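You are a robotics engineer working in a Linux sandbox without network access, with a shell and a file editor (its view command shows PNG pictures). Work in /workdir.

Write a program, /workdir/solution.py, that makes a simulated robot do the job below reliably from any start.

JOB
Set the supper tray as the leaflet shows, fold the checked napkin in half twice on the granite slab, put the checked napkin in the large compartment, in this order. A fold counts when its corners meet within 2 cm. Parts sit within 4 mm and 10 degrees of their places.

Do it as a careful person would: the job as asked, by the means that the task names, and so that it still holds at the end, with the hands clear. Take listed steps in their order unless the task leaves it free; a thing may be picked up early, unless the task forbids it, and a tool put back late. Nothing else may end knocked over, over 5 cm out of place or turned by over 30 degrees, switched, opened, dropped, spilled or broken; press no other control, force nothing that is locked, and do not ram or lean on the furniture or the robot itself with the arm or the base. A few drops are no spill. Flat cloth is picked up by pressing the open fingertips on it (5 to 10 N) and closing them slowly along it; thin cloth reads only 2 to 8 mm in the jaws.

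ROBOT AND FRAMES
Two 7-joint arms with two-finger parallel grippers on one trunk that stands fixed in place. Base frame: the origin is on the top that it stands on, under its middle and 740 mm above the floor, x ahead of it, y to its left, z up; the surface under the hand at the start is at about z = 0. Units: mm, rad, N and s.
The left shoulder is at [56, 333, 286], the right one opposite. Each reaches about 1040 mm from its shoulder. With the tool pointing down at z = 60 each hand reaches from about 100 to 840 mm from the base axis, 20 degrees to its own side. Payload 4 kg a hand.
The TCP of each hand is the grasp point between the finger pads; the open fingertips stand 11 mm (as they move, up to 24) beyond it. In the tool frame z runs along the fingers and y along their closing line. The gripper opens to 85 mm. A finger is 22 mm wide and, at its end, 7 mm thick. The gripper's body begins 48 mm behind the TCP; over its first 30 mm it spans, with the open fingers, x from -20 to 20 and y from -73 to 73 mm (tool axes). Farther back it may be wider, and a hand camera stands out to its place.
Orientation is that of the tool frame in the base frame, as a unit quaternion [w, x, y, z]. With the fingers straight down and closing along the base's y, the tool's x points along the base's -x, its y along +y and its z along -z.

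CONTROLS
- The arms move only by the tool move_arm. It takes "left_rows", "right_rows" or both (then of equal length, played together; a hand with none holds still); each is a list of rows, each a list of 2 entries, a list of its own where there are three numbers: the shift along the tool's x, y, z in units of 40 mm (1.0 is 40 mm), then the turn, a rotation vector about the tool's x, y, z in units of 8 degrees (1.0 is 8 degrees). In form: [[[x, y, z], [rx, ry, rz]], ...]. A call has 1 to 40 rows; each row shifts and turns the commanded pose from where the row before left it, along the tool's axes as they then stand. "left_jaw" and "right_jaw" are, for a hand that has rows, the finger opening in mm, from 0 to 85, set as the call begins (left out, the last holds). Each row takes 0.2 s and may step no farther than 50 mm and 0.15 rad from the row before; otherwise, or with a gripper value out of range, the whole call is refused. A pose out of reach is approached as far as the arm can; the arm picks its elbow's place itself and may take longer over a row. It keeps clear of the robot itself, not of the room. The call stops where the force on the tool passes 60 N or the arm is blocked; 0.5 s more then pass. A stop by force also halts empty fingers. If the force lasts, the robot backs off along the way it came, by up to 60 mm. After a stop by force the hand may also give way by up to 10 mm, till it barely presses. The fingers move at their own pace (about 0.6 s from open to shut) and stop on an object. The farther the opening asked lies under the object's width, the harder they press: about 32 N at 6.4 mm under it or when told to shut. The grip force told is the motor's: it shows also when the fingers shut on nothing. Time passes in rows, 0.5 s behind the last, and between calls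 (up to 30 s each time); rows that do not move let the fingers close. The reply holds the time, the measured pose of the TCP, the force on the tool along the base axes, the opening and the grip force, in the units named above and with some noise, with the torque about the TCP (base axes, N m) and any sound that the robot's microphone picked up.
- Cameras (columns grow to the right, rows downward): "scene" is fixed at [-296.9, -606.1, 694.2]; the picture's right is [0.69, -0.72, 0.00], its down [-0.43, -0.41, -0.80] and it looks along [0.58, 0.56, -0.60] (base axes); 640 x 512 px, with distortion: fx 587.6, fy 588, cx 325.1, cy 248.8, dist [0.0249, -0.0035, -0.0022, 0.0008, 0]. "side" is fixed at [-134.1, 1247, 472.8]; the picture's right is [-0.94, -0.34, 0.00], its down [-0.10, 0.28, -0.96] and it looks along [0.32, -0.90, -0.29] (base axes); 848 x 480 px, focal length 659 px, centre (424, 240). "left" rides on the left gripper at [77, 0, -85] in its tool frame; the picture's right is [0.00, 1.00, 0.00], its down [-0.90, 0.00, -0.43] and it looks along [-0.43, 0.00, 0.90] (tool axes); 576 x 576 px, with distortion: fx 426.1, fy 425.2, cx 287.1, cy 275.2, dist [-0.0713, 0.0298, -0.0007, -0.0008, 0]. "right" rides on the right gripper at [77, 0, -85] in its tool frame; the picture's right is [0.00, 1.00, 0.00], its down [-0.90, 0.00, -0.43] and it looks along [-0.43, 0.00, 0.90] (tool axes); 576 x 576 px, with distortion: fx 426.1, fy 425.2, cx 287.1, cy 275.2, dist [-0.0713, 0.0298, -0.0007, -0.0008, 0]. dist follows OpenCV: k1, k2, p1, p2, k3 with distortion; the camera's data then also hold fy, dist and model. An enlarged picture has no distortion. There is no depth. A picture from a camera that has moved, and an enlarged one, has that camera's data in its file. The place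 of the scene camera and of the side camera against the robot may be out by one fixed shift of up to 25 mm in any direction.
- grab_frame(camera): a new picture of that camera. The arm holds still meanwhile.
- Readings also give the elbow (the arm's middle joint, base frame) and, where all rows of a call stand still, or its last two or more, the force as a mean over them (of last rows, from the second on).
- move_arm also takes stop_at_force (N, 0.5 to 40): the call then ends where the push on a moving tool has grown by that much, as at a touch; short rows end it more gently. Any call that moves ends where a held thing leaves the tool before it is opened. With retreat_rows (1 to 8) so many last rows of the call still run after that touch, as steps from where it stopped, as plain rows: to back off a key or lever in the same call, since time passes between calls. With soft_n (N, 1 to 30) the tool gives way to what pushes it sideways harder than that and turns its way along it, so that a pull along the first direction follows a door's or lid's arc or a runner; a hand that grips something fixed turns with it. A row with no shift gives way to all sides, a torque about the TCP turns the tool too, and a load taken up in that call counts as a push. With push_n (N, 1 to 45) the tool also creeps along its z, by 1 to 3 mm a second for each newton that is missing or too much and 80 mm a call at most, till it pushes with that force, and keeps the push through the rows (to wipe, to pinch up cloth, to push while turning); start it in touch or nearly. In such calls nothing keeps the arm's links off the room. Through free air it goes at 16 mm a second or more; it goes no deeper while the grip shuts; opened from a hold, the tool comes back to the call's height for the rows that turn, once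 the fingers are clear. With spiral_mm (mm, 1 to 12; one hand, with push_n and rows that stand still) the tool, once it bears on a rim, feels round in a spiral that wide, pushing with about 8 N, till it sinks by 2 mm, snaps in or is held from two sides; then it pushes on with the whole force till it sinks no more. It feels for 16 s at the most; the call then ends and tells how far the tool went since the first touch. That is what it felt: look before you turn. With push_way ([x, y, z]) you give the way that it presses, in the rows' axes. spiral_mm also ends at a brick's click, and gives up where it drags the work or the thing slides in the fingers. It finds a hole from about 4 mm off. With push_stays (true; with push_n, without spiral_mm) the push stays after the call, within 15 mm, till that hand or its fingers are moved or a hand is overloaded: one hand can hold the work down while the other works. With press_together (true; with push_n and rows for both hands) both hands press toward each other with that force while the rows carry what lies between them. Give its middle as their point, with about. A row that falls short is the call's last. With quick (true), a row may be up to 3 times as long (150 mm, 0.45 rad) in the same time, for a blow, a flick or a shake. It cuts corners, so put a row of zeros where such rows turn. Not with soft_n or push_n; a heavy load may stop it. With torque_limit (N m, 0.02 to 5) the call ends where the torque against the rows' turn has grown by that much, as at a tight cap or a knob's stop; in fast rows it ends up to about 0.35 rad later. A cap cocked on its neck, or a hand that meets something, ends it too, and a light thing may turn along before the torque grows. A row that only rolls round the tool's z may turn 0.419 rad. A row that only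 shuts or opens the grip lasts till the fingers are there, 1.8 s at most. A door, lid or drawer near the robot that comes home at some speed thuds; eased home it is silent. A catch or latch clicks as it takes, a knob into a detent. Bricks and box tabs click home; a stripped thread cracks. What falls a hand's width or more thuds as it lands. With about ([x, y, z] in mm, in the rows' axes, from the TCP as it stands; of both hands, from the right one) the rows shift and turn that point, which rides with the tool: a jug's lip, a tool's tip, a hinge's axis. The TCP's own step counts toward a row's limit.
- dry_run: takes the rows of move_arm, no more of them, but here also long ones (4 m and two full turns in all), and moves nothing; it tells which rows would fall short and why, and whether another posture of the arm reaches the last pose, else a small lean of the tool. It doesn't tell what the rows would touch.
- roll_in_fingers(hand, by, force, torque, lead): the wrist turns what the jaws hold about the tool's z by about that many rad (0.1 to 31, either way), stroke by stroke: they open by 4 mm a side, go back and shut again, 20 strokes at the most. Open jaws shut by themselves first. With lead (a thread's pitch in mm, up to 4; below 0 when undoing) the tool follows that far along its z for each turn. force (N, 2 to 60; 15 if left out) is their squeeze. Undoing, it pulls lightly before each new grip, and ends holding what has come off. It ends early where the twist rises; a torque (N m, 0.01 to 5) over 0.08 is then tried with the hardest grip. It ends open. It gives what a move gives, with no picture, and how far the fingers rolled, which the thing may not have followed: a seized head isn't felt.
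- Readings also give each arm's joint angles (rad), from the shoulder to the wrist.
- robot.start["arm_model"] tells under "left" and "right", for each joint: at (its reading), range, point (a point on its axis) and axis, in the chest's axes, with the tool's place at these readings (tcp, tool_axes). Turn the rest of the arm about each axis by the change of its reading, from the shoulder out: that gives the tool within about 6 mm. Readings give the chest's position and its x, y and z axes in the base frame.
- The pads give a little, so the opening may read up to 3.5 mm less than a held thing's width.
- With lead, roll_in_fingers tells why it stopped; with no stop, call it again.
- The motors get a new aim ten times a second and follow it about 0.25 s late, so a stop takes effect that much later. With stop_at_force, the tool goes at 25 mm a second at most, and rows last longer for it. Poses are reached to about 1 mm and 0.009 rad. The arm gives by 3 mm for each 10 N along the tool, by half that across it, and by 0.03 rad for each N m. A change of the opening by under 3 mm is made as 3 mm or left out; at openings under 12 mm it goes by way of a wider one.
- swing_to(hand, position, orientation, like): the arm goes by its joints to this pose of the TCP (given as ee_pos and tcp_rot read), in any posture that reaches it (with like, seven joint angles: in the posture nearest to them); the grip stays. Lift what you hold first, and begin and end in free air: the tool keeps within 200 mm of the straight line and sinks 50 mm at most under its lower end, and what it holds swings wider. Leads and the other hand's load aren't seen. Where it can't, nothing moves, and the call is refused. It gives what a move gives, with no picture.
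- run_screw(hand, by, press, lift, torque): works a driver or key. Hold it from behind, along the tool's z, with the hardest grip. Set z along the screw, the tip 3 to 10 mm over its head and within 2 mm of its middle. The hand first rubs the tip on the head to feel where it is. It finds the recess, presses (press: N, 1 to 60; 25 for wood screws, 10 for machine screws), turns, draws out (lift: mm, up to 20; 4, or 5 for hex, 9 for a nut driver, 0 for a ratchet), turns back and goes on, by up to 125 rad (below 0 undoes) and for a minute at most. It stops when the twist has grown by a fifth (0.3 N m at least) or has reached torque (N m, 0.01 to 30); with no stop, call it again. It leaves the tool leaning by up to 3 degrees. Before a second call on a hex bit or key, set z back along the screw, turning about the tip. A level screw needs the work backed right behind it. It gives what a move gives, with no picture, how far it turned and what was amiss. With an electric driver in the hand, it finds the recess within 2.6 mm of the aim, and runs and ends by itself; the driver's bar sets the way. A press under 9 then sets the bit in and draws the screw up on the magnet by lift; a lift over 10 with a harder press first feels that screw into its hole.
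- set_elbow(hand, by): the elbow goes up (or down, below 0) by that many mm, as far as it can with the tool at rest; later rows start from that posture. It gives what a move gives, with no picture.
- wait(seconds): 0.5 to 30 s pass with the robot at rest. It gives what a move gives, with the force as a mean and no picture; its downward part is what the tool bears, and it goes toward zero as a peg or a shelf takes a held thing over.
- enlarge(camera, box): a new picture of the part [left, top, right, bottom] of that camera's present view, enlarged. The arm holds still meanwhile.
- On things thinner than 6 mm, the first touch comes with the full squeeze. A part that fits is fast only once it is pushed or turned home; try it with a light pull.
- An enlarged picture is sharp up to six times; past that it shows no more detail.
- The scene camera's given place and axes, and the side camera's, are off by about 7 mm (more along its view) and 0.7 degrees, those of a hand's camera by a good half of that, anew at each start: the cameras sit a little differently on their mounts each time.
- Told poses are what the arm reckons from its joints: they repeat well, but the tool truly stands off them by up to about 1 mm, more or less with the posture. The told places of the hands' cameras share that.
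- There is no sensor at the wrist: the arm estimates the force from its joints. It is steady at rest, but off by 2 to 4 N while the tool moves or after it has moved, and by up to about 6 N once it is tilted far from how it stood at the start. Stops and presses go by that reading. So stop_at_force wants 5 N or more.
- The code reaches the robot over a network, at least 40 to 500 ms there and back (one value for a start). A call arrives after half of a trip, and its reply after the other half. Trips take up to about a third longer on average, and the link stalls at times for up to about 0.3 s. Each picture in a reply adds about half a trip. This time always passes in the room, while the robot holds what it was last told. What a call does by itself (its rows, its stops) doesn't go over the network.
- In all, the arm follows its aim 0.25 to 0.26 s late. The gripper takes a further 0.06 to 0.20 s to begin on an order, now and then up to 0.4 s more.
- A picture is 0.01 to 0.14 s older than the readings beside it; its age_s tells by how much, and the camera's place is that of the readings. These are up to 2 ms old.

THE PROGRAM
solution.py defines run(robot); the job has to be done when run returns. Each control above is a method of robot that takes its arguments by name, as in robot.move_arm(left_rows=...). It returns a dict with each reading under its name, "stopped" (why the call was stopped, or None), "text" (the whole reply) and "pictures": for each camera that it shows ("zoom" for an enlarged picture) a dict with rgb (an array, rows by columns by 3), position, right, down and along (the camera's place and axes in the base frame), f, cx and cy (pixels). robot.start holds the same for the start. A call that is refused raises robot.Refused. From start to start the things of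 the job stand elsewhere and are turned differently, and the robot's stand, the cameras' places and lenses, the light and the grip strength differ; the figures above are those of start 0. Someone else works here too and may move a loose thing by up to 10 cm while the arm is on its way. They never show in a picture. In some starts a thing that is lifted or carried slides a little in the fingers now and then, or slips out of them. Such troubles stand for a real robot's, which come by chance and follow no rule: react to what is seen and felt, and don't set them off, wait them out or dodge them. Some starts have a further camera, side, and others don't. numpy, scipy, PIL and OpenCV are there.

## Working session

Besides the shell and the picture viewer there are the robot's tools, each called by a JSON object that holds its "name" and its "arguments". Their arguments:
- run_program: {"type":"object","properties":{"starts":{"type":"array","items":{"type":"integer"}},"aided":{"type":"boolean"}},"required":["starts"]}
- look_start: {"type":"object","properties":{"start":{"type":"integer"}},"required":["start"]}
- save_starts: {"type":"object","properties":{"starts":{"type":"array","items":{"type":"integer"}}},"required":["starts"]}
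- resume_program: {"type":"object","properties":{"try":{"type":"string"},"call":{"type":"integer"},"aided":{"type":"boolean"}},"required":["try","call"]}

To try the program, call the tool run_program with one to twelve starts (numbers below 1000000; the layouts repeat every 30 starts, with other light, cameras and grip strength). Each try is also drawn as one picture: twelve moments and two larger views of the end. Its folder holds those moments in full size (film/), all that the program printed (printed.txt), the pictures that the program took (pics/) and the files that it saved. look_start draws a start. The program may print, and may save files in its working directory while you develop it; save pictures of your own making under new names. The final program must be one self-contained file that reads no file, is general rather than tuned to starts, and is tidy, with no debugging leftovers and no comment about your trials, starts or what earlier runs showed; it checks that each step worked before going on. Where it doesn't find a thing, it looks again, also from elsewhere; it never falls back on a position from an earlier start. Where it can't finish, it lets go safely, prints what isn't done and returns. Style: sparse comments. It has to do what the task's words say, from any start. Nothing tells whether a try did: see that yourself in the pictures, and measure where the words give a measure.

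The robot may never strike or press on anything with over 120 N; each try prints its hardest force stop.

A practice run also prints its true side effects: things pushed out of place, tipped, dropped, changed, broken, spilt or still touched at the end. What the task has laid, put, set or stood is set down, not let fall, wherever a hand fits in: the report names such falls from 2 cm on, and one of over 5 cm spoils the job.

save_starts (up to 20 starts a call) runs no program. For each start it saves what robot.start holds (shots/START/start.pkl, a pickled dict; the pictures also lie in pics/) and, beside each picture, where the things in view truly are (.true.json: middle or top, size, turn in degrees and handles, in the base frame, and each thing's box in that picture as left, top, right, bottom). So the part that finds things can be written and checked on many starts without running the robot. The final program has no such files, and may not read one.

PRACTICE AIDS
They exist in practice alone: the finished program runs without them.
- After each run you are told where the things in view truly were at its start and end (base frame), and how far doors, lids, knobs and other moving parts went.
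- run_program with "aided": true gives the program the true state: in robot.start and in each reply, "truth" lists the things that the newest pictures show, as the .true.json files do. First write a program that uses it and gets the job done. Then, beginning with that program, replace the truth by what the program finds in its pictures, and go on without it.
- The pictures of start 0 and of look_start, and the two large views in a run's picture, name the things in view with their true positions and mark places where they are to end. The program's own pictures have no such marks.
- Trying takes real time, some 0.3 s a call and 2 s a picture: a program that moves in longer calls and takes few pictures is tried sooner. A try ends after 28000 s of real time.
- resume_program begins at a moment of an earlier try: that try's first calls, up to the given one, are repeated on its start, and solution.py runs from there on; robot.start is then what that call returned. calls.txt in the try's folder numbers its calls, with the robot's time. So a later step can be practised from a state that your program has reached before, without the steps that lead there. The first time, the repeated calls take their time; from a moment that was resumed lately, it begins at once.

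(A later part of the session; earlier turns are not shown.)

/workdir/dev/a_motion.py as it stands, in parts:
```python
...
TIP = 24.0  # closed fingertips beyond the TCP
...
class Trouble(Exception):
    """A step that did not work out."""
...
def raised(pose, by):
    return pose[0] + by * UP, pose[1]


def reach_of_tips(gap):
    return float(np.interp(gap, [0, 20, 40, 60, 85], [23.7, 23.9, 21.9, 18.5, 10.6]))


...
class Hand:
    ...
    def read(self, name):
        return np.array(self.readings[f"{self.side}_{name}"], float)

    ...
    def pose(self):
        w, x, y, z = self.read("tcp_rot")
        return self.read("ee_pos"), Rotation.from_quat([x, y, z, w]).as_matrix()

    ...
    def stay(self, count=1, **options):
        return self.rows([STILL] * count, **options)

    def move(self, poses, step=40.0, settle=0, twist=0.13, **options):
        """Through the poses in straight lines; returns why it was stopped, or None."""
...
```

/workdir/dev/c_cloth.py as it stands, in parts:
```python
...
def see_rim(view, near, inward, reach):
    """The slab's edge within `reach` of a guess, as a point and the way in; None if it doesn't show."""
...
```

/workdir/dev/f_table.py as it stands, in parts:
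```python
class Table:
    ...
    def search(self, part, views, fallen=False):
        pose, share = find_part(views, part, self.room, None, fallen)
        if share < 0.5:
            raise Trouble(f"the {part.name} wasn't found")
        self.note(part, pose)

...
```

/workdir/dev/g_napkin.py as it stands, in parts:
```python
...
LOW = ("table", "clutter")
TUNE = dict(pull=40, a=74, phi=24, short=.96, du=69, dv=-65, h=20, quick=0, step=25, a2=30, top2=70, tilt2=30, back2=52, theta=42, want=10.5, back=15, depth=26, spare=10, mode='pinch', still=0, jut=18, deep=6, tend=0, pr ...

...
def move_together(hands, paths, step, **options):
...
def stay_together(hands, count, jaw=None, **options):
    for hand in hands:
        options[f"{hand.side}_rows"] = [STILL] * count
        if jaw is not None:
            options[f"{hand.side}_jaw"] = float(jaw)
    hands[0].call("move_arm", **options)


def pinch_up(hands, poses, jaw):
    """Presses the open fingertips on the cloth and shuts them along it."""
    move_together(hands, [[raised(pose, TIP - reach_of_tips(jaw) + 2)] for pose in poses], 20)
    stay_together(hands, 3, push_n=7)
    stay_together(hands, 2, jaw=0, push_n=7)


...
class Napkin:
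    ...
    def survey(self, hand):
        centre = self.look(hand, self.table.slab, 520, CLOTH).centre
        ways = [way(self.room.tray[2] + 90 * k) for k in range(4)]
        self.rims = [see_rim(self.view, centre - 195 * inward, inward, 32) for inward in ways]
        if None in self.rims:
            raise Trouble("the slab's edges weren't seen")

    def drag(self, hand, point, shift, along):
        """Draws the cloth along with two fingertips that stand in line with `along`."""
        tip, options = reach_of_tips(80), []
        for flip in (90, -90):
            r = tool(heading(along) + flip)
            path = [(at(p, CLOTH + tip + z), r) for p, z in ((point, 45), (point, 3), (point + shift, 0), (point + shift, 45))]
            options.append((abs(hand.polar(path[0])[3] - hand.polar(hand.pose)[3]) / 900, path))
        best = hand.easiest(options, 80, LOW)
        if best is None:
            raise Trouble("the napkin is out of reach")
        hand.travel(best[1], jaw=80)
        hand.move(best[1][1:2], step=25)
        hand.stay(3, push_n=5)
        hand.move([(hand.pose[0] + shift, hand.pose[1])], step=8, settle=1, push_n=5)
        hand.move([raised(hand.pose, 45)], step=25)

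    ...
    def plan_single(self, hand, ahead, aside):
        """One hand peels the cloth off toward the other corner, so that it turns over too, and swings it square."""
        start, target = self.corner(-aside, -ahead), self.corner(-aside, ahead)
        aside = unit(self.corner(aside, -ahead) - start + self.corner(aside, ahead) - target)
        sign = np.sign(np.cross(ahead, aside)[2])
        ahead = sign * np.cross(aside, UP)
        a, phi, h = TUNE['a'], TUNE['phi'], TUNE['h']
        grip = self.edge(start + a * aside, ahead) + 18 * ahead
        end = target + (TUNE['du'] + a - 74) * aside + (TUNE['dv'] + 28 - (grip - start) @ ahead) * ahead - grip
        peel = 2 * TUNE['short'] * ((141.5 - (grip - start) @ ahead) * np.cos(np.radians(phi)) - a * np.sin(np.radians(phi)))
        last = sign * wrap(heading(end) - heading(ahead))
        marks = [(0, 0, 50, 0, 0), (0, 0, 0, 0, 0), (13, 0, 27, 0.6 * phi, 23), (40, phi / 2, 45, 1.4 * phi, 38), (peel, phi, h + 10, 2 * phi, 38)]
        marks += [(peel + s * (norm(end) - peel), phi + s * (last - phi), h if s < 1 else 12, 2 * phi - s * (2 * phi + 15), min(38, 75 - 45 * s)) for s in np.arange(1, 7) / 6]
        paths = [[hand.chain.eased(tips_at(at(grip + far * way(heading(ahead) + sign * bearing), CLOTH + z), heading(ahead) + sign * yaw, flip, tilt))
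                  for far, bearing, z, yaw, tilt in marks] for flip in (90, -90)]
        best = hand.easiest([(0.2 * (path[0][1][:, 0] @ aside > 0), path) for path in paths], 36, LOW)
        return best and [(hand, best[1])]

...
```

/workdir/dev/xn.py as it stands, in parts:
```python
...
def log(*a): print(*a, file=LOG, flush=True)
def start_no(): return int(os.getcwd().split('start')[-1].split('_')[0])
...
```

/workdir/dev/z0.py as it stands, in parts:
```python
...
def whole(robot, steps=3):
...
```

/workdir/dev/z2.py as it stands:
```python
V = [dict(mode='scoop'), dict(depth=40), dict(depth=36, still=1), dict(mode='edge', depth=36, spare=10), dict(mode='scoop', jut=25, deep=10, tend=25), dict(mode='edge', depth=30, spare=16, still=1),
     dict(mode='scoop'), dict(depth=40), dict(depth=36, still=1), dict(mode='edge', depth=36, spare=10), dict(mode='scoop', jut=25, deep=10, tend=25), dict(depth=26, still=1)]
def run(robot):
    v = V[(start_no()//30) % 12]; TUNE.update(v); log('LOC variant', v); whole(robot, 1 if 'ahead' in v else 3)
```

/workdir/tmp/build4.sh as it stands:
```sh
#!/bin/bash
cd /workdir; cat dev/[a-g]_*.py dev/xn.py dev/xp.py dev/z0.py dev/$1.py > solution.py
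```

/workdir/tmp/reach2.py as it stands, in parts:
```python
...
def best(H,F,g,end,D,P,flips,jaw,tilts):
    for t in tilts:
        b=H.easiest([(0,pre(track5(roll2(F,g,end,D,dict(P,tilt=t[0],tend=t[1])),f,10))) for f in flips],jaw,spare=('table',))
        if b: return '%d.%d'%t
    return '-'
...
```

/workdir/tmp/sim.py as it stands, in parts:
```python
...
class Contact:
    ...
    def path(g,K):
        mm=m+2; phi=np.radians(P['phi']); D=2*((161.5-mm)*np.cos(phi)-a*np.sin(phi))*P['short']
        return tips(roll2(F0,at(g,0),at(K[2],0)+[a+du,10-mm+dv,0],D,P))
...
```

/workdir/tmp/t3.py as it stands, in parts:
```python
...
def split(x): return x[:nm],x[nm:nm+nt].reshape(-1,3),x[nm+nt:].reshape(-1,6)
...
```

View /workdir/tmp/m1.png

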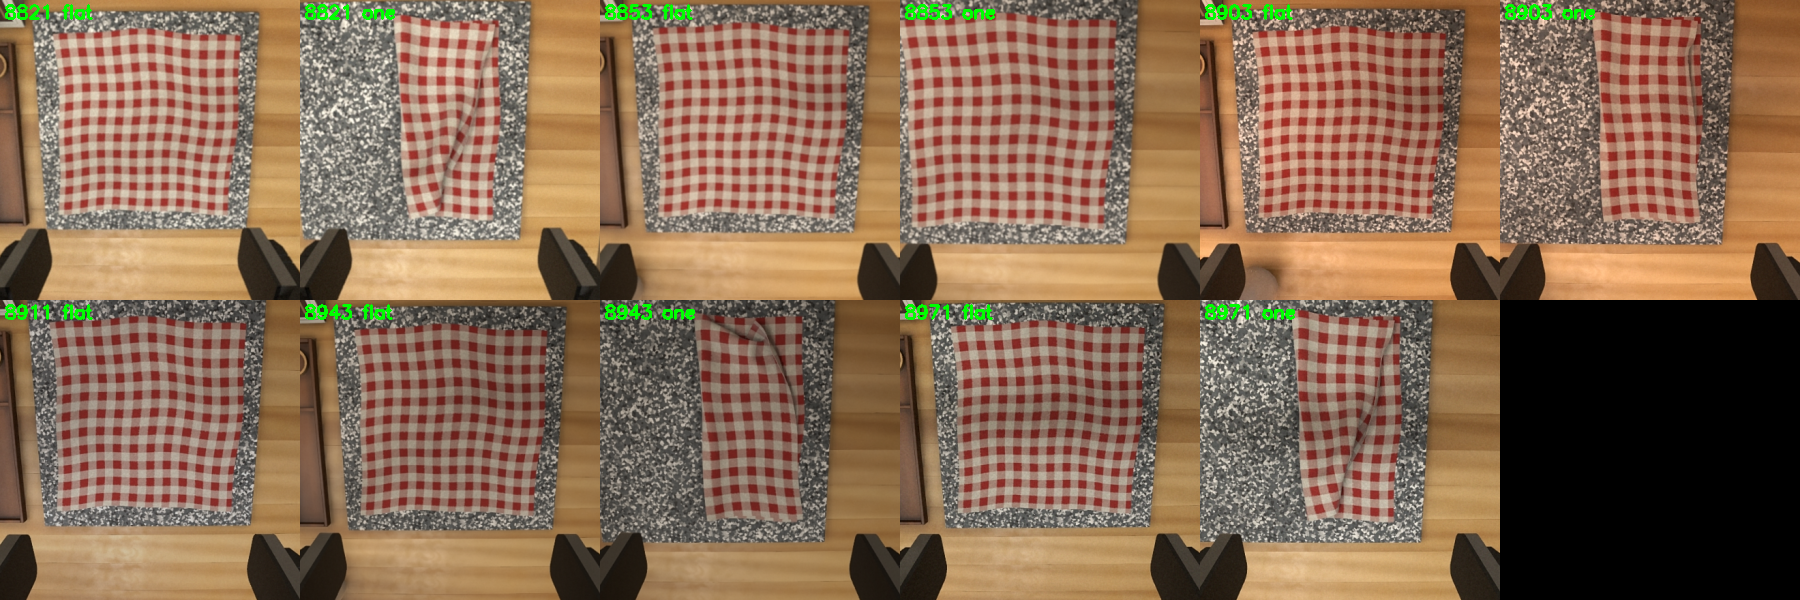

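```bash
cd /workdir && ls -la --time-style=+%H:%M dev/x[0-9]*.py dev/y*.py | awk '{print $5,$6,$7}' | sort -k2 | tr '\n' ';'; echo; ls runs | cut -c1-3 | uniq -c | tr '\n' ' '; echo; cat dev/y0.py | head -60 | cut -c1-330
```

```text
1527 01:32 dev/x1.py;1008 01:39 dev/x2.py;848 01:45 dev/x3.py;965 01:51 dev/x4.py;1123 01:56 dev/x5.py;1482 02:18 dev/x6.py;1681 02:26 dev/x7.py;1980 02:30 dev/x8.py;2178 02:40 dev/x9.py;4073 02:49 dev/x10.py;3307 03:02 dev/x11.py;3891 03:20 dev/x12.py;2635 03:40 dev/x13.py;3080 03:54 dev/x14.py;4051 04:04 dev/x15.py;4959 04:20 dev/x16.py;5710 04:52 dev/x17.py;5616 05:08 dev/x18.py;5445 05:24 dev/x19.py;294 05:36 dev/x20.py;3543 06:05 dev/x21.py;267 06:46 dev/x22.py;1001 07:59 dev/y1.py;1922 09:02 dev/y2.py;364 09:34 dev/y3.py;291 09:49 dev/y4.py;6513 09:55 dev/y0.py;424 09:55 dev/y5.py;8618 09:55 dev/yq.py;1736 10:05 dev/y6.py;
      1 003       1 004       6 005       6 006       8 007       6 008      10 009      12 010      10 011      12 012      12 013      12 014      12 015       6 016      12 017      12 018      12 019      12 020      12 021      12 022       1 023      12 024      12 025       2 026       8 027       6 028       2 029       2 030       6 031      12 032      12 033       6 034      12 035      12 036      12 037       1 038      12 039 
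BASE = dict(phi=24, short=.96, rise=45, h=20, k=2, last=-15, tilt=38, bulge=0, ymid=0, roll=0, step=25, hd0=0)
pre = lambda W: [(W[0][0] + 50*UP, W[0][1])] + W
TT = ((38, 30), (30, 30), (30, 24), (22, 22), (14, 14), (6, 6))
SP = ('table', 'clutter')
def setup2(robot):
    for x in robot.start['truth']: TRUTH[x['name']] = x
    T = Table(robot); T.slab = np.array(TRUTH['granite slab']['top']); tray = T.slab + [-14, 370, 0]; room = T.room
    room.tray = np.array([tray[0], tray[1], -1.0]); room.leaflets = [(at(tray + [193, 46, 0], 0), -1.0), (at(tray + [193, 820, 0], 0), -1.0)]
    for p in T.parts:
        if NAMES[p.name] in TRUTH: T.note(p, tpose(p.name))
    return T
def see(T, H, near, dist, tag, z, truth_at=None):
    T.use(H); TAG[0] = tag
    V = H.look_at(at(near, z), dist, T.room.tray[2] + np.arange(0, 360, 90)); O = see_napkin(V, at(near, z)); O.view = V
    return O
def shot(H, tag): TAG[0] = tag; return H.picture()
def roll(H, F, g, held, P, target, z, flips, jaw, grip, tilts=TT):
    m, aa = (held - F.K1) @ F.v, (held - F.K1) @ F.u
    def plan(t, fl):
        phi = np.radians(P['phi']); D = 2*((161.5 - m)*np.cos(phi) - aa*np.sin(phi))*P['short']
        return track5(roll2(F, g, target + aa*F.u + (10 - m)*F.v, D, dict(P, tilt=t[0], tend=t[1])), fl, z)
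    b = H.easiest([(0.03*(70 - sum(t)), pre(plan(t, f)), f, t) for t in tilts for f in flips], jaw, spare=SP)
    if b is None: log('LOC unreachable'); return False
    _, W, fl, t = b; H.travel(W, jaw=jaw); grip(W[1], fl); shot(H, 'shut'); errs(F, 'shut', gap=H.gap, t=t)
    if H.gap < 1.2: H.stay(1, jaw=jaw); H.move(W[:1]); return False
    if H.move(W[2:], step=P['step']): log('LOC slipped')
    errs(F, 'held'); shot(H, 'held'); release(H, F.v, 0, z); return True
def corner_near(O, p): return at(O.corners[np.argmin(np.linalg.norm(O.corners - p, axis=1))], 0)
def fold1(T, H, order, du, dv, a=74, jaw=36, over=0, tilts=TT, **P):
    O = see(T, H, T.slab, 520, 'flat', 9.5); C = own()[order]; K = [corner_near(O, c) for c in C]
    u = unit(K[1] - K[0] + K[3] - K[2]); v = unit(np.cross(UP, u)*np.sign(np.cross(u, K[2] - K[0])[2])); F = Fr(K[0], u, v, order)
    log('LOC vis', [[round((k - c) @ u), round((k - c) @ v)] for k, c in zip(K, C)], 'K3', [round((K[2] - K[0]) @ u), round((K[2] - K[0]) @ v)])
    inner = at(O.edge(F.P(a, 0), v), 0) + (jaw + over)*v
    ok = roll(H, F, inner - jaw/2*v, inner + 2*v, dict(BASE, **P), K[2] + (du - 13)*u + (dv - 21)*v, 9.5, (90, -90), jaw, lambda pose, fl: pinch(H, pose, jaw), tilts)
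    O = see(T, H, F.P(150, 220), 470, 'one', 12); L = errs(F, 'one')
    return F, O, ok and max(norm(L[0] - L[2]), norm(L[1] - L[3])) < 35
def side_of(O, out): return O.sides[int(np.round(wrap(heading(out) - O.yaw) / 90)) % 4]
def strip_frame(F, O, end=1):
    """crease ends M (moving), N (static)"""
    pts = side_of(O, -F.v); k, c = np.polyfit((pts - F.K1) @ F.u, (pts - F.K1) @ F.v, 1)
    v2 = unit(F.u + k*F.v)*(1 - 2*end); u2 = unit(F.v - k*F.u); mid = F.P(150, c + 150*k)
    ends = [mid + v2*((O.edge(mid + 25*u2, s*v2) - mid) @ v2) for s in (1, -1)]
    return at(ends[0], 0), at(ends[1], 0), u2, v2
def sym(H, F, inner, hd, flip, jaw, force, z):
    pinch(H, track5([(inner - jaw/2*way(hd), 0, hd, 0)], flip, z)[0], jaw, force)
def fold2c(T, H, F, O, a, depth, c, kind, du, dv, force=7, end=1, **P):
    M, N, u2, v2 = strip_frame(F, O, end); order = [F.order[j] for j in ((1, 0, 3, 2) if end else (0, 1, 2, 3))]; G = Fr(M, u2, v2, order)
    errs(G, 'strip', N=round((N - M) @ v2)); jaw = depth + c
    inner = at(O.edge(M + a*v2, u2), 0) + depth*u2; still = kind == 1
    def grip(pose, fl):
        if kind == 'S': sym(H, G, inner, heading(u2), G.hd(0) + fl - heading(u2), jaw, force, 11)
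        else: pinch2(H, G, inner, heading(u2), G.hd(0) + fl - heading(u2), jaw, 0, force, kind, 11)
    g = inner - jaw/2*u2*(1 - 0.85*still)
    return G, roll(H, G, g, g + 11*v2, dict(BASE, **{**dict(phi=30, short=.9, h=30, last=-8), **P}), N + du*u2 + dv*v2, 12, (0, 180), jaw, grip, TT[2:])
def fold2e(T, H, F, O, a, jaw, over, dh, still, du, dv, force=7, end=1, **P):
    M, N, u2, v2 = strip_frame(F, O, end); order = [F.order[j] for j in ((1, 0, 3, 2) if end else (0, 1, 2, 3))]; G = Fr(M + 158*u2, -u2, v2, order)
    errs(G, 'strip', N=round((N - M) @ v2)); inner = at(O.edge(G.P(a, 0), v2), 0) + (jaw + over)*v2
    def grip(pose, fl):
        if still == 'S': sym(H, G, inner, heading(v2), fl, jaw, force, 12)
        else: pinch2(H, G, inner, heading(v2), fl, jaw, dh, force, still, 12)
```

```bash
cd /workdir && for f in 3 4 5 6 7 8 9 10 11 12; do echo "== x$f"; head -c 420 dev/x$f.py | tr '\n' ' '; echo; done
```

```text
== x3
def run(robot):     H = Hand(robot, dict(robot.start), 'right'); s = start_no()     C = nap(H); NL, NR, FR, FL = C; mid = C.mean(0)     ey = unit(FL-FR); ex = unit(FR-NR)     # close_dir, height, tilt, second close offset, second height, second tilt     cd, H1, t1, H2, t2 = {3: (90, 100, 40, 100, 40), 4: (45, 120, 0, 120, 0), 5: (135, 70, 40, 70, 40), 33: (45, 70, 30, 140, 30), 35: (0, 100, 40, 60, 40), 12: (135, 120
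== x4
def run(robot):     H = Hand(robot, dict(robot.start), 'right'); s = start_no()     C = nap(H); NL, NR, FR, FL = C; mid = C.mean(0)     ey = unit(FL-FR); ex = unit(FR-NR)     if s in (3, 4, 5, 33, 35, 34):         h, t, jaw = {3: (45, 45, 36), 4: (70, 45, 36), 5: (70, 45, 70), 33: (100, 45, 36), 35: (30, 50, 36), 34: (55, 45, 70)}[s]         g = (FR+NR)/2 + (jaw/2-4)*ey; e = (FL+NL)/2 - 10*ey         run_profile(H, g
== x5
def run(robot):     H = Hand(robot, dict(robot.start), 'right'); s = start_no()     C = nap(H); NL, NR, FR, FL = C; mid = C.mean(0)     ey = unit(FL-FR); ex = unit(FR-NR)     cd, jaw, inset, h, t0, t = {3: (88, 20, 7, 45, 0, 55), 4: (88, 14, 4, 50, 0, 55), 5: (88, 28, 4, 45, 0, 55), 33: (-2, 24, 8, 45, 0, 70), 34: (-2, 24, 6, 60, -35, 75), 35: (-2, 16, 4, 35, 0, 70)}[s]     g = (FR+NR)/2 + inset*ey; e = (FL+NL)/2 - 1
== x6
def run(robot):     H = Hand(robot, dict(robot.start), 'right'); s = start_no()     C = nap(H); NL, NR, FR, FL = C; mid = C.mean(0)     K1, K2 = FR, FL; u = unit(K2-K1); v = unit(NR-FR); L = 323     a, phi0, phi1, h, tilt = [(0, 45, 45, 30, 35), (0, 45, 45, 60, 35), (0, 45, 30, 30, 35), (0, 45, 30, 60, 35), (0, 45, 35, 100, 35),         (55, 0, 28, 35, 40), (55, 0, 28, 60, 40), (95, 0, 20, 40, 45), (95, 0, 20, 60, 45
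== x7
VAR = [(75, 25, 20, 45, 1, 1), (75, 25, 40, 45, 1, 1), (100, 20, 20, 45, 1, 1), (100, 20, 40, 45, 1, 1), (100, 30, 30, 45, 1, 1), (100, 10, 30, 45, 1, 0.6),        (125, 10, 30, 45, 1, 0.6), (125, 20, 30, 45, 1, 0.8), (125, 20, 45, 45, 1, 0.8), (140, 10, 40, 45, 1, 0.5), (100, 20, 30, 20, 1, 1), (100, 20, 30, 0, 1, 1)] def setup(C, i):     NL, NR, FR, FL = C     K1, K2 = NR, FR; u = unit(K2-K1); v = unit(NL-NR); L = 
== x8
VAR = [(35, 28, 14, 45, 45), (45, 28, 14, 45, 45), (55, 28, 14, 45, 45), (65, 28, 14, 45, 45), (45, 28, 22, 45, 45), (45, 28, 14, 45, 28),        (55, 34, 14, 45, 28), (45, 28, 14, 25, 28), (55, 24, 14, 45, 28), (45, 34, 14, 45, 45)] VAR2 = [(45, 20, 20, 45, 40), (60, 15, 20, 45, 40), (75, 0, 25, 45, 45), (45, 25, 30, 45, 45), (30, 20, 20, 45, 40)] def release(H):     H.stay(1, jaw=22)     p, R = H.pose     H.move([(
== x9
VAR = [('roll', 75, 24, 20, 2, 0), ('roll', 90, 22, 20, 2, 0), ('roll', 105, 20, 20, 2, 0), ('roll', 60, 26, 20, 2, -25), ('roll', 75, 24, 20, 2, -25), ('roll', 90, 22, 20, 2.5, 0),        ('two', 35, 0, 30, 50), ('two', 35, 0, 55, 50), ('two', 35, -10, 45, 90), ('two', 50, 0, 45, 30), ('two', 35, 0, 80, 90), ('two', 50, 0, 60, 60)] def plan1(F, var):     L = 323; a = var[1]; tilt = 45     g = F.P(a, 13); end = F.P(a
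== x10
from itertools import combinations def own(H): return np.array(truth(H, 'checked napkin')['own_corners']) def spread(H, tag):     t = truth(H, 'checked napkin'); c = np.array(t['own_corners'])     log('LOC', tag, 'spread %.0f' % max(norm(a-b) for a, b in combinations(c, 2)), (c - c.mean(0)).round().astype(int).tolist(), 'top', t['top_z'], 'open', t['lies_open'], 'centre', t['centre']) def fold(H, F, L, a, jaw, inset,
== x11
def lay(e, d, ell, tilt, drag=30, h_end=10):     hd = heading(d); s = e - (ell + drag)*d     return [(s, ell + 25, hd, 0), (s + 15*d, ell + 3, hd, tilt*0.3), (s + (25 + ell*0.35)*d, ell*0.68, hd, tilt*0.7), (e - ell*0.3*d, ell*0.33, hd, tilt), (e, h_end, hd, tilt)] def crease_lift(H, M, d, jaw, force, tilt=40):     ell = 161 - jaw/2; hd = heading(d); e = M + 0*d     pts = [(M, 0, hd, 0), (M, 60, hd, 0), (M, ell + 30,
== x12
V = [('edge', 0, 0, 58, 10), ('edge', 0, -4, 58, 10), ('edge', 0, -8, 45, 15), ('edge', 1, -4, 58, 10), ('edge', 0, -5, 75, 0),      ('loop', 0, 0, 18, 20), ('loop', 0, 25, 18, 20), ('loop', 0, 25, 12, 5), ('loop', 0, 12, 30, 12), ('lift', 14, 44, 0, 0), ('lift', 14, 60, 25, 0), ('lift', 35, 60, 15, 0)] def lay(e, d, ell, tilt, drag=30, h_end=10, roll=0):     hd = heading(d); s = e - (ell + drag)*d     return [(s, el
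```

```bash
cd /workdir && for d in runs/03[2-6]_* runs/039_start88[2-9]* runs/039_start89*; do s=${d##*start}; python - "$d" $s <<'EOF'
import sys,re
L=open(sys.argv[1]+'/log.txt').read().split('\n'); s=int(sys.argv[2])
v=[l for l in L if l.startswith('LOC variant')]; i=[k for k,l in enumerate(L) if l.startswith('LOC shut')]
if not i: sys.exit()
i=i[0]; ts=[(float(l.split()[0]),l) for l in L[i-3:i+4] if re.match(r'\d',l) ]
mv=[k for k,(t,l) in enumerate(ts) if re.search(r"_rows': (\d\d)",l)]
dt=(round(ts[mv[0]][0]-ts[mv[0]-1][0],1), re.search(r"_rows': (\d+)",ts[mv[0]][1]).group(1)) if mv else None
one=[l for l in L if l.startswith('LOC one')]
f=lambda l: re.sub(r'\[\[.*?\]\] ','',l[4:]).replace(', ',',').replace("'",'')
print(sys.argv[1][5:8],s%30,(v[0][12:60] if v else '').replace("'",'').replace(' ',''),'|',f(L[i])[5:75],'|',dt,'|',f(one[0])[4:42] if one else '')
EOF
done
```

```text
032 3 A(44,73)[3,0,2,1] | top 23 [32,-316] [7,-324] sp 457 {gap: 2.0} | (6.1, '28') | top 41 [20,-69] [-99,-87] sp 323 
032 3 B(60,73)[3,0,2,1] | top 25 [34,-309] [11,-324] sp 458 {gap: 2.0} | (5.8, '25') | top 46 [5,18] [-3,-52] sp 323 
032 3 C(76,73)[3,0,2,1] | top 23 [32,-318] [9,-324] sp 459 {gap: 2.1} | (5.1, '22') | top 36 [27,-59] [-8,28] sp 323 
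032 3 A(60,84)[3,0,2,1] | top 37 [27,-275] [6,-324] sp 457 {gap: 1.9} | (6.3, '28') | top 40 [104,-77] [-74,-88] sp 322 
032 3 B(44,73)[3,0,2,1] | top 23 [37,-305] [13,-324] sp 457 {gap: 2.1} | (5.8, '25') | top 47 [8,20] [1,-36] sp 324 
032 3 C(60,73)[3,0,2,1] | top 23 [34,-314] [11,-324] sp 456 {gap: 2.1} | (5.2, '22') | top 40 [12,20] [1,-15] sp 323 
032 1 A(76,73)[1,2,0,3] | top 23 [33,-319] [11,-324] sp 458 {gap: 2.1} | (6.5, '28') | top 30 [26,-80] [-70,-70] sp 322 
032 1 B(60,84)[1,2,0,3] | top 24 [39,-310] [17,-323] sp 457 {gap: 2.0} | (5.5, '25') | top 33 [13,9] [-21,-118] sp 323 
032 1 C(44,73)[1,2,0,3] | top 22 [33,-317] [10,-323] sp 457 {gap: 2.0} | (5.2, '22') | top 30 [13,10] [-11,-78] sp 322 
032 1 A(60,73)[1,2,0,3] | top 23 [36,-318] [14,-323] sp 456 {gap: 1.9} | (6.4, '28') | top 34 [57,-75] [-8,9] sp 323 
032 1 B(76,73)[1,2,0,3] | top 23 [36,-311] [16,-323] sp 456 {gap: 2.1} | (5.6, '25') | top 44 [8,15] [-1,-55] sp 324 
032 1 C(60,84)[1,2,0,3] | top 23 [30,-318] [10,-324] sp 458 {gap: 2.0} | (5.2, '22') | top 43 [36,-65] [-2,-33] sp 323 
033 3 (44,73)[3,0,2,1] | top 23 [33,-315] [7,-324] sp 456 {gap: 2.0,t: (38,30)} | (5.6, '25') | top 26 [2,-16] [-12,11] sp 323 
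033 3 (60,73)[3,0,2,1] | top 23 [34,-315] [9,-324] sp 457 {gap: 2.1,t: (38,30)} | (5.8, '25') | top 26 [3,-15] [-12,12] sp 323 
033 3 (76,73)[3,0,2,1] | top 23 [35,-315] [7,-324] sp 458 {gap: 1.9,t: (38,30)} | (5.7, '25') | top 26 [-1,-14] [-16,18] sp 325 
033 3 (52,88)[3,0,2,1] | top 23 [35,-316] [11,-324] sp 458 {gap: 2.0,t: (38,30)} | (6.7, '25') | top 27 [3,-13] [-13,14] sp 323 
033 3 (52,60)[3,0,2,1] | top 21 [20,-317] [-6,-324] sp 455 {gap: 1.2,t: (38,30)} | (6.1, '25') | top 27 [85,-128] [-29,17] sp 323 
033 3 (36,80)[3,0,2,1] | top 23 [35,-315] [8,-324] sp 456 {gap: 2.1,t: (38,30)} | (5.9, '25') | top 26 [-2,-13] [-18,22] sp 325 
033 2 (44,73)[1,2,0,3] | top 23 [32,-318] [10,-323] sp 456 {gap: 2.1,t: (38,30)} | (6.1, '25') | top 30 [-2,-12] [-12,-61] sp 326 
033 2 (60,73)[1,2,0,3] | top 23 [34,-319] [13,-323] sp 458 {gap: 2.1,t: (38,30)} | (5.9, '25') | top 31 [4,-13] [-13,-90] sp 323 
033 2 (76,73)[1,2,0,3] | top 23 [38,-316] [13,-323] sp 456 {gap: 2.0,t: (38,30)} | (5.9, '25') | top 25 [5,-8] [-4,4] sp 323 
033 2 (52,88)[1,2,0,3] | top 23 [39,-318] [15,-324] sp 457 {gap: 2.0,t: (38,30)} | (6.3, '25') | top 37 [4,-12] [-8,-81] sp 323 
033 2 (52,60)[1,2,0,3] | top 23 [36,-320] [14,-323] sp 458 {gap: 2.1,t: (38,30)} | (5.8, '25') | top 36 [3,-14] [-10,-82] sp 323 
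033 2 (36,80)[1,2,0,3] | top 23 [35,-315] [14,-323] sp 457 {gap: 1.9,t: (38,30)} | (5.8, '25') | top 31 [5,-8] [-8,-75] sp 324 
035 3 {du:8,dv:-1}(35,11) | top 24 [31,-314] [9,-324] sp 458 {gap: 4.8,t: (38,30)} | (6.6, '25') | top 35 [57,-67] [-3,9] sp 323 
035 3 {du:8,dv:-1,tilts:((38,0),),hend: | top 23 [33,-315] [9,-324] sp 457 {gap: 1.9,t: (38,0)} | (6.0, '25') | top 35 [13,-2] [-5,-101] sp 330 
035 3 {du:12,dv:2}(80,11) | top 23 [34,-313] [10,-325] sp 456 {gap: 2.0,t: (38,30)} | (6.3, '25') | top 30 [12,-2] [3,7] sp 327 
035 3 {du:8,dv:-1,tilts:((38,10),),hend | top 23 [34,-314] [9,-324] sp 456 {gap: 1.9,t: (38,10)} | (6.0, '25') | top 26 [3,-1] [-10,18] sp 323 
035 3 {du:8,dv:-1}(60,15) | top 23 [35,-313] [9,-324] sp 456 {gap: 2.0,t: (38,30)} | (6.1, '25') | top 25 [9,-1] [-3,13] sp 323 
035 3 {du:8,dv:-1,tilts:((38,0),),hend: | top 23 [32,-314] [7,-324] sp 456 {gap: 2.2,t: (38,0)} | (5.7, '25') | top 26 [5,-2] [-6,13] sp 323 
035 3 {du:12,dv:2}(35,11) | top 23 [35,-315] [9,-324] sp 457 {gap: 2.0,t: (38,30)} | (6.2, '25') | top 31 [11,-3] [3,8] sp 327 
035 3 {du:8,dv:-1,tilts:((38,10),),hend | top 24 [35,-316] [12,-324] sp 458 {gap: 2.0,t: (38,10)} | (6.3, '25') | top 26 [8,-1] [-4,11] sp 323 
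035 3 {du:8,dv:-1}(80,11) | top 23 [34,-313] [6,-324] sp 456 {gap: 2.0,t: (38,30)} | (6.1, '25') | top 25 [9,-5] [-1,10] sp 323 
035 3 {du:8,dv:-1,tilts:((38,0),),hend: | top 23 [37,-313] [12,-324] sp 457 {gap: 2.0,t: (38,0)} | (5.9, '25') | top 23 [11,1] [1,5] sp 324 
035 3 {du:12,dv:2}(60,15) | top 23 [36,-314] [10,-324] sp 456 {gap: 2.0,t: (38,30)} | (6.0, '25') | top 28 [15,2] [6,1] sp 330 
035 3 {du:8,dv:-1,tilts:((38,10),),hend | top 23 [38,-314] [12,-324] sp 457 {gap: 2.0,t: (38,10)} | (6.0, '25') | top 26 [7,0] [-5,13] sp 323 
036 1 74[1,2,0,3] | top 23 [35,-318] [14,-324] sp 457 {gap: 2.0,t: (38,30)} | (5.6, '25') | 
036 1 74[1,2,0,3] | top 23 [34,-317] [10,-324] sp 457 {gap: 2.0,t: (38,30)} | (5.9, '25') | 
036 1 95[1,2,0,3] | top 23 [33,-320] [11,-324] sp 456 {gap: 2.1,t: (38,30)} | (6.0, '25') | 
036 1 74[1,2,0,3] | top 23 [38,-318] [14,-324] sp 458 {gap: 2.1,t: (38,30)} | (5.5, '22') | 
036 1 74[1,2,0,3] | top 23 [38,-317] [12,-324] sp 458 {gap: 1.9,t: (38,30)} | (8.3, '38') | 
036 1 95[1,2,0,3] | top 23 [29,-320] [11,-324] sp 456 {gap: 2.1,t: (38,30)} | (5.9, '25') | 
036 2 74[3,2,0,1] | top 23 [27,-319] [12,-324] sp 459 {gap: 1.9,t: (38,10)} | (5.7, '25') | 
036 2 74[3,2,0,1] | top 23 [29,-315] [12,-323] sp 457 {gap: 2.0,t: (38,10)} | (6.3, '26') | 
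036 2 95[3,2,0,1] | top 23 [25,-318] [13,-323] sp 457 {gap: 1.9,t: (38,10)} | (5.8, '25') | 
036 0 74[3,2,0,1] | top 23 [29,-320] [13,-323] sp 459 {gap: 1.9,t: (22,10)} | (5.0, '19') | 
036 0 74[3,2,0,1] | top 23 [32,-316] [15,-322] sp 457 {gap: 2.0,t: (22,10)} | (8.7, '39') | 
036 0 95[3,2,0,1] | top 23 [28,-322] [13,-323] sp 458 {gap: 2.0,t: (22,10)} | (5.5, '24') | 
039 1 {mode:scoop} | [2.0] 1-3 [-317,-25] 2-4 [-324,-1] top 23  | (5.9, '26') |  1-3 [-7,-9] 2-4 [-105,11] top 40 
039 3 {depth:40} | [0.0] 1-3 [-323,0] 2-4 [-324,0] top 11  | (5.9, '25') |  1-3 [-323,0] 2-4 [-324,0] top 11 
039 23 {depth:36,still:1} | [2.0] 1-3 [-318,-42] 2-4 [-324,-9] top 23  | (5.7, '25') |  1-3 [-5,-8] 2-4 [9,2] top 24 
039 3 {mode:scoop,jut:25,deep:10,tend: | [2.0] 1-3 [-317,-32] 2-4 [-324,-5] top 23  | (5.7, '25') |  1-3 [-71,-18] 2-4 [10,4] top 43 
039 1 {depth:26,still:1} | [2.0] 1-3 [-316,-26] 2-4 [-324,-2] top 22  | (5.8, '26') |  1-3 [-10,-10] 2-4 [-114,14] top 37 
```

```bash
cd /workdir && python - <<'EOF'
s=open('dev/g_napkin.py').read()
s=s.replace('''    move_together(hands, [[raised(pose, TIP - reach_of_tips(jaw) + 2)] for pose in poses], 20)
    stay_together(hands, 3, push_n=7)
    stay_together(hands, 2, jaw=0, push_n=7)
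''','''    force = press_on(hands, [raised(pose, reach_of_tips(jaw) - TIP + 2) for pose in poses], TUNE['force'])
    stay_together(hands, 2, jaw=0, push_n=force)
''')
s=s.replace('''def pinch_up(''','''def press_on(hands, poses, force):
    """Comes down from just over the cloth till it presses so hard; gives what that reads as."""
    move_together(hands, [[pose] for pose in poses], 20)
    force = float(np.clip(force + np.mean([hand.read("ft_force")[2] for hand in hands]), 3, 14))
    stay_together(hands, 3, push_n=force)
    return force


def pinch_up(''')
s=s.replace('''        hand.move(best[1][1:2], step=25)
        hand.stay(3, push_n=5)
        hand.move([(hand.pose[0] + shift, hand.pose[1])], step=8, settle=1, push_n=5)
''','''        force = press_on([hand], best[1][1:2], TUNE['dforce'])
        hand.move([(hand.pose[0] + shift, hand.pose[1])], step=8, settle=1, push_n=force)
''')
s=s.replace("for s in np.arange(1, 7) / 6]","for s in np.arange(1, TUNE['n'] + 1) / TUNE['n']]")
s=s.replace("2 * phi, 38)]","TUNE['k'] * phi, 38)]").replace("2 * phi - s * (2 * phi + 15)","TUNE['k'] * phi - s * (TUNE['k'] * phi - TUNE['last'])").replace("0.6 * phi, 23)","0.3 * TUNE['k'] * phi, 23)").replace("1.4 * phi, 38)","0.7 * TUNE['k'] * phi, 38)")
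s=s.replace("depth=26, spare=10, mode='pinch', still=0, jut=18, deep=6, tend=0,","n=6, k=2, last=-15, force=6, dforce=4, depth=26, spare=10, mode='scoop', still=0, jut=26, deep=10, tend=25,")
open('dev/g_napkin.py','w').write(s)
open('dev/z2.py','w').write('''Q = lambda n, **k: dict(quick=1, step=100, n=n, **k)
V = [{}, Q(6), Q(3), Q(2), Q(3), Q(2), Q(6, ahead=1), Q(3, ahead=1), Q(2, ahead=1), Q(2, k=1, last=-8), Q(1, k=0.6, last=-5), Q(2, k=1, last=-8, ahead=1)]
def run(robot):
    v = V[(start_no()//30) % 12]; TUNE.update(v); log('LOC variant', v); whole(robot, 1)
''')
EOF
grep -n "stay(3, push_n=7)" -B2 dev/g_napkin.py; grep -h "push_n" runs/039_start8640/log.txt runs/035_*0*/log.txt | head -8 | cut -c1-150
python - <<'EOF'
import sys,pickle,glob,json,cv2,numpy as np
sys.path.insert(0,'/workdir/tmp')
print(open('/workdir/tmp/mock.py').read()[:1500])
EOF
```

```text
266-        elif TUNE['still']:
267-            hand.move([raised(path[1], TIP - reach_of_tips(jaw) + 2)], step=20)
268:            hand.stay(3, push_n=7)
50.3 move_arm left {'push_n': 7, 'left_rows': 3, 'right_rows': 3} -> [515.4, -110.1, 32.1] F [0.6, 0.7, 5.7] T [0.14, 0.16, 0.07] gap 36.8 0.4 q [1.06
51.6 move_arm left {'push_n': 7, 'left_rows': 2, 'left_jaw': 0.0, 'right_rows': 2, 'right_jaw': 0.0} -> [515.6, -111.7, 33.3] F [0.7, -0.6, 6.2] T [0.
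84.7 move_arm right {'right_rows': 3, 'push_n': 5} -> [338.8, -349.8, 22.6] F [-0.3, -0.8, 5.5] T [0.21, 0.21, -0.04] gap 80.3 0.8 q [-0.04, 0.56, 0.0
86.7 move_arm right {'right_rows': 7, 'push_n': 5} -> [338.0, -394.7, 22.4] F [-0.7, 0.5, 5.2] T [0.03, -0.22, -0.11] gap 80.3 1.8 q [-0.21, 0.57, 0.0
118.6 move_arm right {'right_rows': 3, 'push_n': 5} -> [337.2, -223.8, 23.5] F [-0.5, -0.4, 6.1] T [-0.17, 0.11, -0.08] gap 80.8 2.1 q [0.76, 0.62, 0.
124.0 move_arm right {'right_rows': 24, 'push_n': 5} -> [336.2, -402.2, 23.5] F [-0.2, 2.3, 5.3] T [-0.22, -0.06, -0.07] gap 80.8 1.7 q [0.08, 0.6, 0.
41.5 move_arm right {'right_rows': 3, 'push_n': 7} -> [462.8, -460.4, 31.9] F [-0.6, 0.2, 6.5] T [-0.22, -0.01, 0.13] gap 36.4 0.3 q [-0.23, 0.68, 0.1
43.4 move_arm right {'right_rows': 2, 'push_n': 7, 'right_jaw': 0.0} -> [464.2, -460.8, 33.1] F [0.1, -0.3, 7.8] T [-0.19, 0.05, 0.14] gap 2.0 31.6 q 
import pickle,sys,os,importlib.util,numpy as np,json,cv2,time
from scipy.spatial.transform import Rotation
spec=importlib.util.spec_from_file_location('solution','/workdir/solution.py')
os.makedirs('/workdir/tmp/mk_start%s'%sys.argv[1],exist_ok=True); os.chdir('/workdir/tmp/mk_start%s'%sys.argv[1]); open('log.txt','w').close()
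S=importlib.util.module_from_spec(spec); spec.loader.exec_module(S)
class Robot:
    class Refused(Exception): pass
    def __init__(s,n):
        s.start=pickle.load(open('/workdir/shots/%d/start.pkl'%(n%30),'rb')); s.r=dict(s.start); s.ch={h:S.Chain(s.start,h) for h in('left','right')}; s.n=0
        s.t0=list({t['name']:t for c in ('right','left','scene','side') for t in json.load(open('/workdir/shots/%d/pics/000_%s.true.json'%(n%30,c)))['things']}.values()); s.held=None
        s.c=np.array([t for t in s.t0 if t['name']=='checked napkin'][0]['own_corners']); s.start['truth']=s.truth(); s.rows=0
    def truth(s):
        out=[dict(t) for t in s.t0]
        for t in out:
            if t['name']=='checked napkin': t['own_corners']=s.c.tolist()
        return out
    def out(s,text=""):
        s.c[:,2]=30 if os.environ.get("UP") else s.c[:,2]
        s.r.update(text=text,stopped=None,truth=s.truth()); return dict(s.r)
    def put(s,h,p,R,q):
        x,y,z,w=Rotation.from_matrix(R).as_quat(); s.r[h+'_ee_pos']=p.round(1).tolist(); s.r[h+'_tcp_rot']=[w,x,y,z]; s.r[h+'_joint angles']=q.tolist()
    def move_arm(s,**k):
        for h in('left','right'):
  
```

```bash
cd /workdir && python - <<'EOF'
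s=open('dev/g_napkin.py').read()
s=s.replace('''        self.rims = [see_rim(self.view, centre - 195 * inward, inward, 32) for inward in ways]
        if None in self.rims:
            raise Trouble("the slab's edges weren't seen")
''','''        self.rims = [see_rim(self.view, centre - 193 * inward, inward, 32) or (centre - 193 * inward, inward) for inward in ways]
''')
open('dev/g_napkin.py','w').write(s)
EOF
bash tmp/build4.sh z2; for s in 9001 9031 9061 9091 9123 9153 9181 9211 9241 9271 9301 9331; do python tmp/mock.py $s > /dev/null 2>tmp/err.txt; echo $s $(grep -E "trouble|quick.:.True" tmp/mk_start$s/log.txt | tail -1 | cut -c1-100) $(tail -1 tmp/err.txt); done
```

```text
9001
9031 0.0 move_arm right {'right_rows': 12, 'quick': True} -> [459.5, -918.5, 45.2] F [0.0, 0.0, 0.0] T [0
9061 0.0 move_arm right {'right_rows': 11, 'quick': True} -> [459.5, -918.5, 45.2] F [0.0, 0.0, 0.0] T [0
9091 0.0 move_arm right {'right_rows': 10, 'quick': True} -> [459.5, -918.5, 45.2] F [0.0, 0.0, 0.0] T [0
9123 0.0 move_arm right {'right_rows': 10, 'quick': True} -> [466.1, -715.6, 42.3] F [0.0, 0.0, 0.0] T [0
9153 0.0 move_arm right {'right_rows': 10, 'quick': True} -> [466.1, -715.6, 42.3] F [0.0, 0.0, 0.0] T [0
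9181 0.0 move_arm right {'right_rows': 12, 'quick': True} -> [267.9, -677.4, 42.3] F [0.0, 0.0, 0.0] T [0
9211 0.0 move_arm right {'right_rows': 10, 'quick': True} -> [267.9, -677.4, 42.3] F [0.0, 0.0, 0.0] T [0
9241 0.0 move_arm right {'right_rows': 10, 'quick': True} -> [267.9, -677.4, 42.3] F [0.0, 0.0, 0.0] T [0
9271 0.0 move_arm right {'right_rows': 8, 'quick': True} -> [458.4, -919.2, 45.0] F [0.0, 0.0, 0.0] T [0.
9301 0.0 move_arm right {'right_rows': 7, 'quick': True} -> [458.0, -919.4, 44.8] F [0.0, 0.0, 0.0] T [0.
9331 0.0 move_arm right {'right_rows': 7, 'quick': True} -> [269.3, -677.1, 42.3] F [0.0, 0.0, 0.0] T [0.
```

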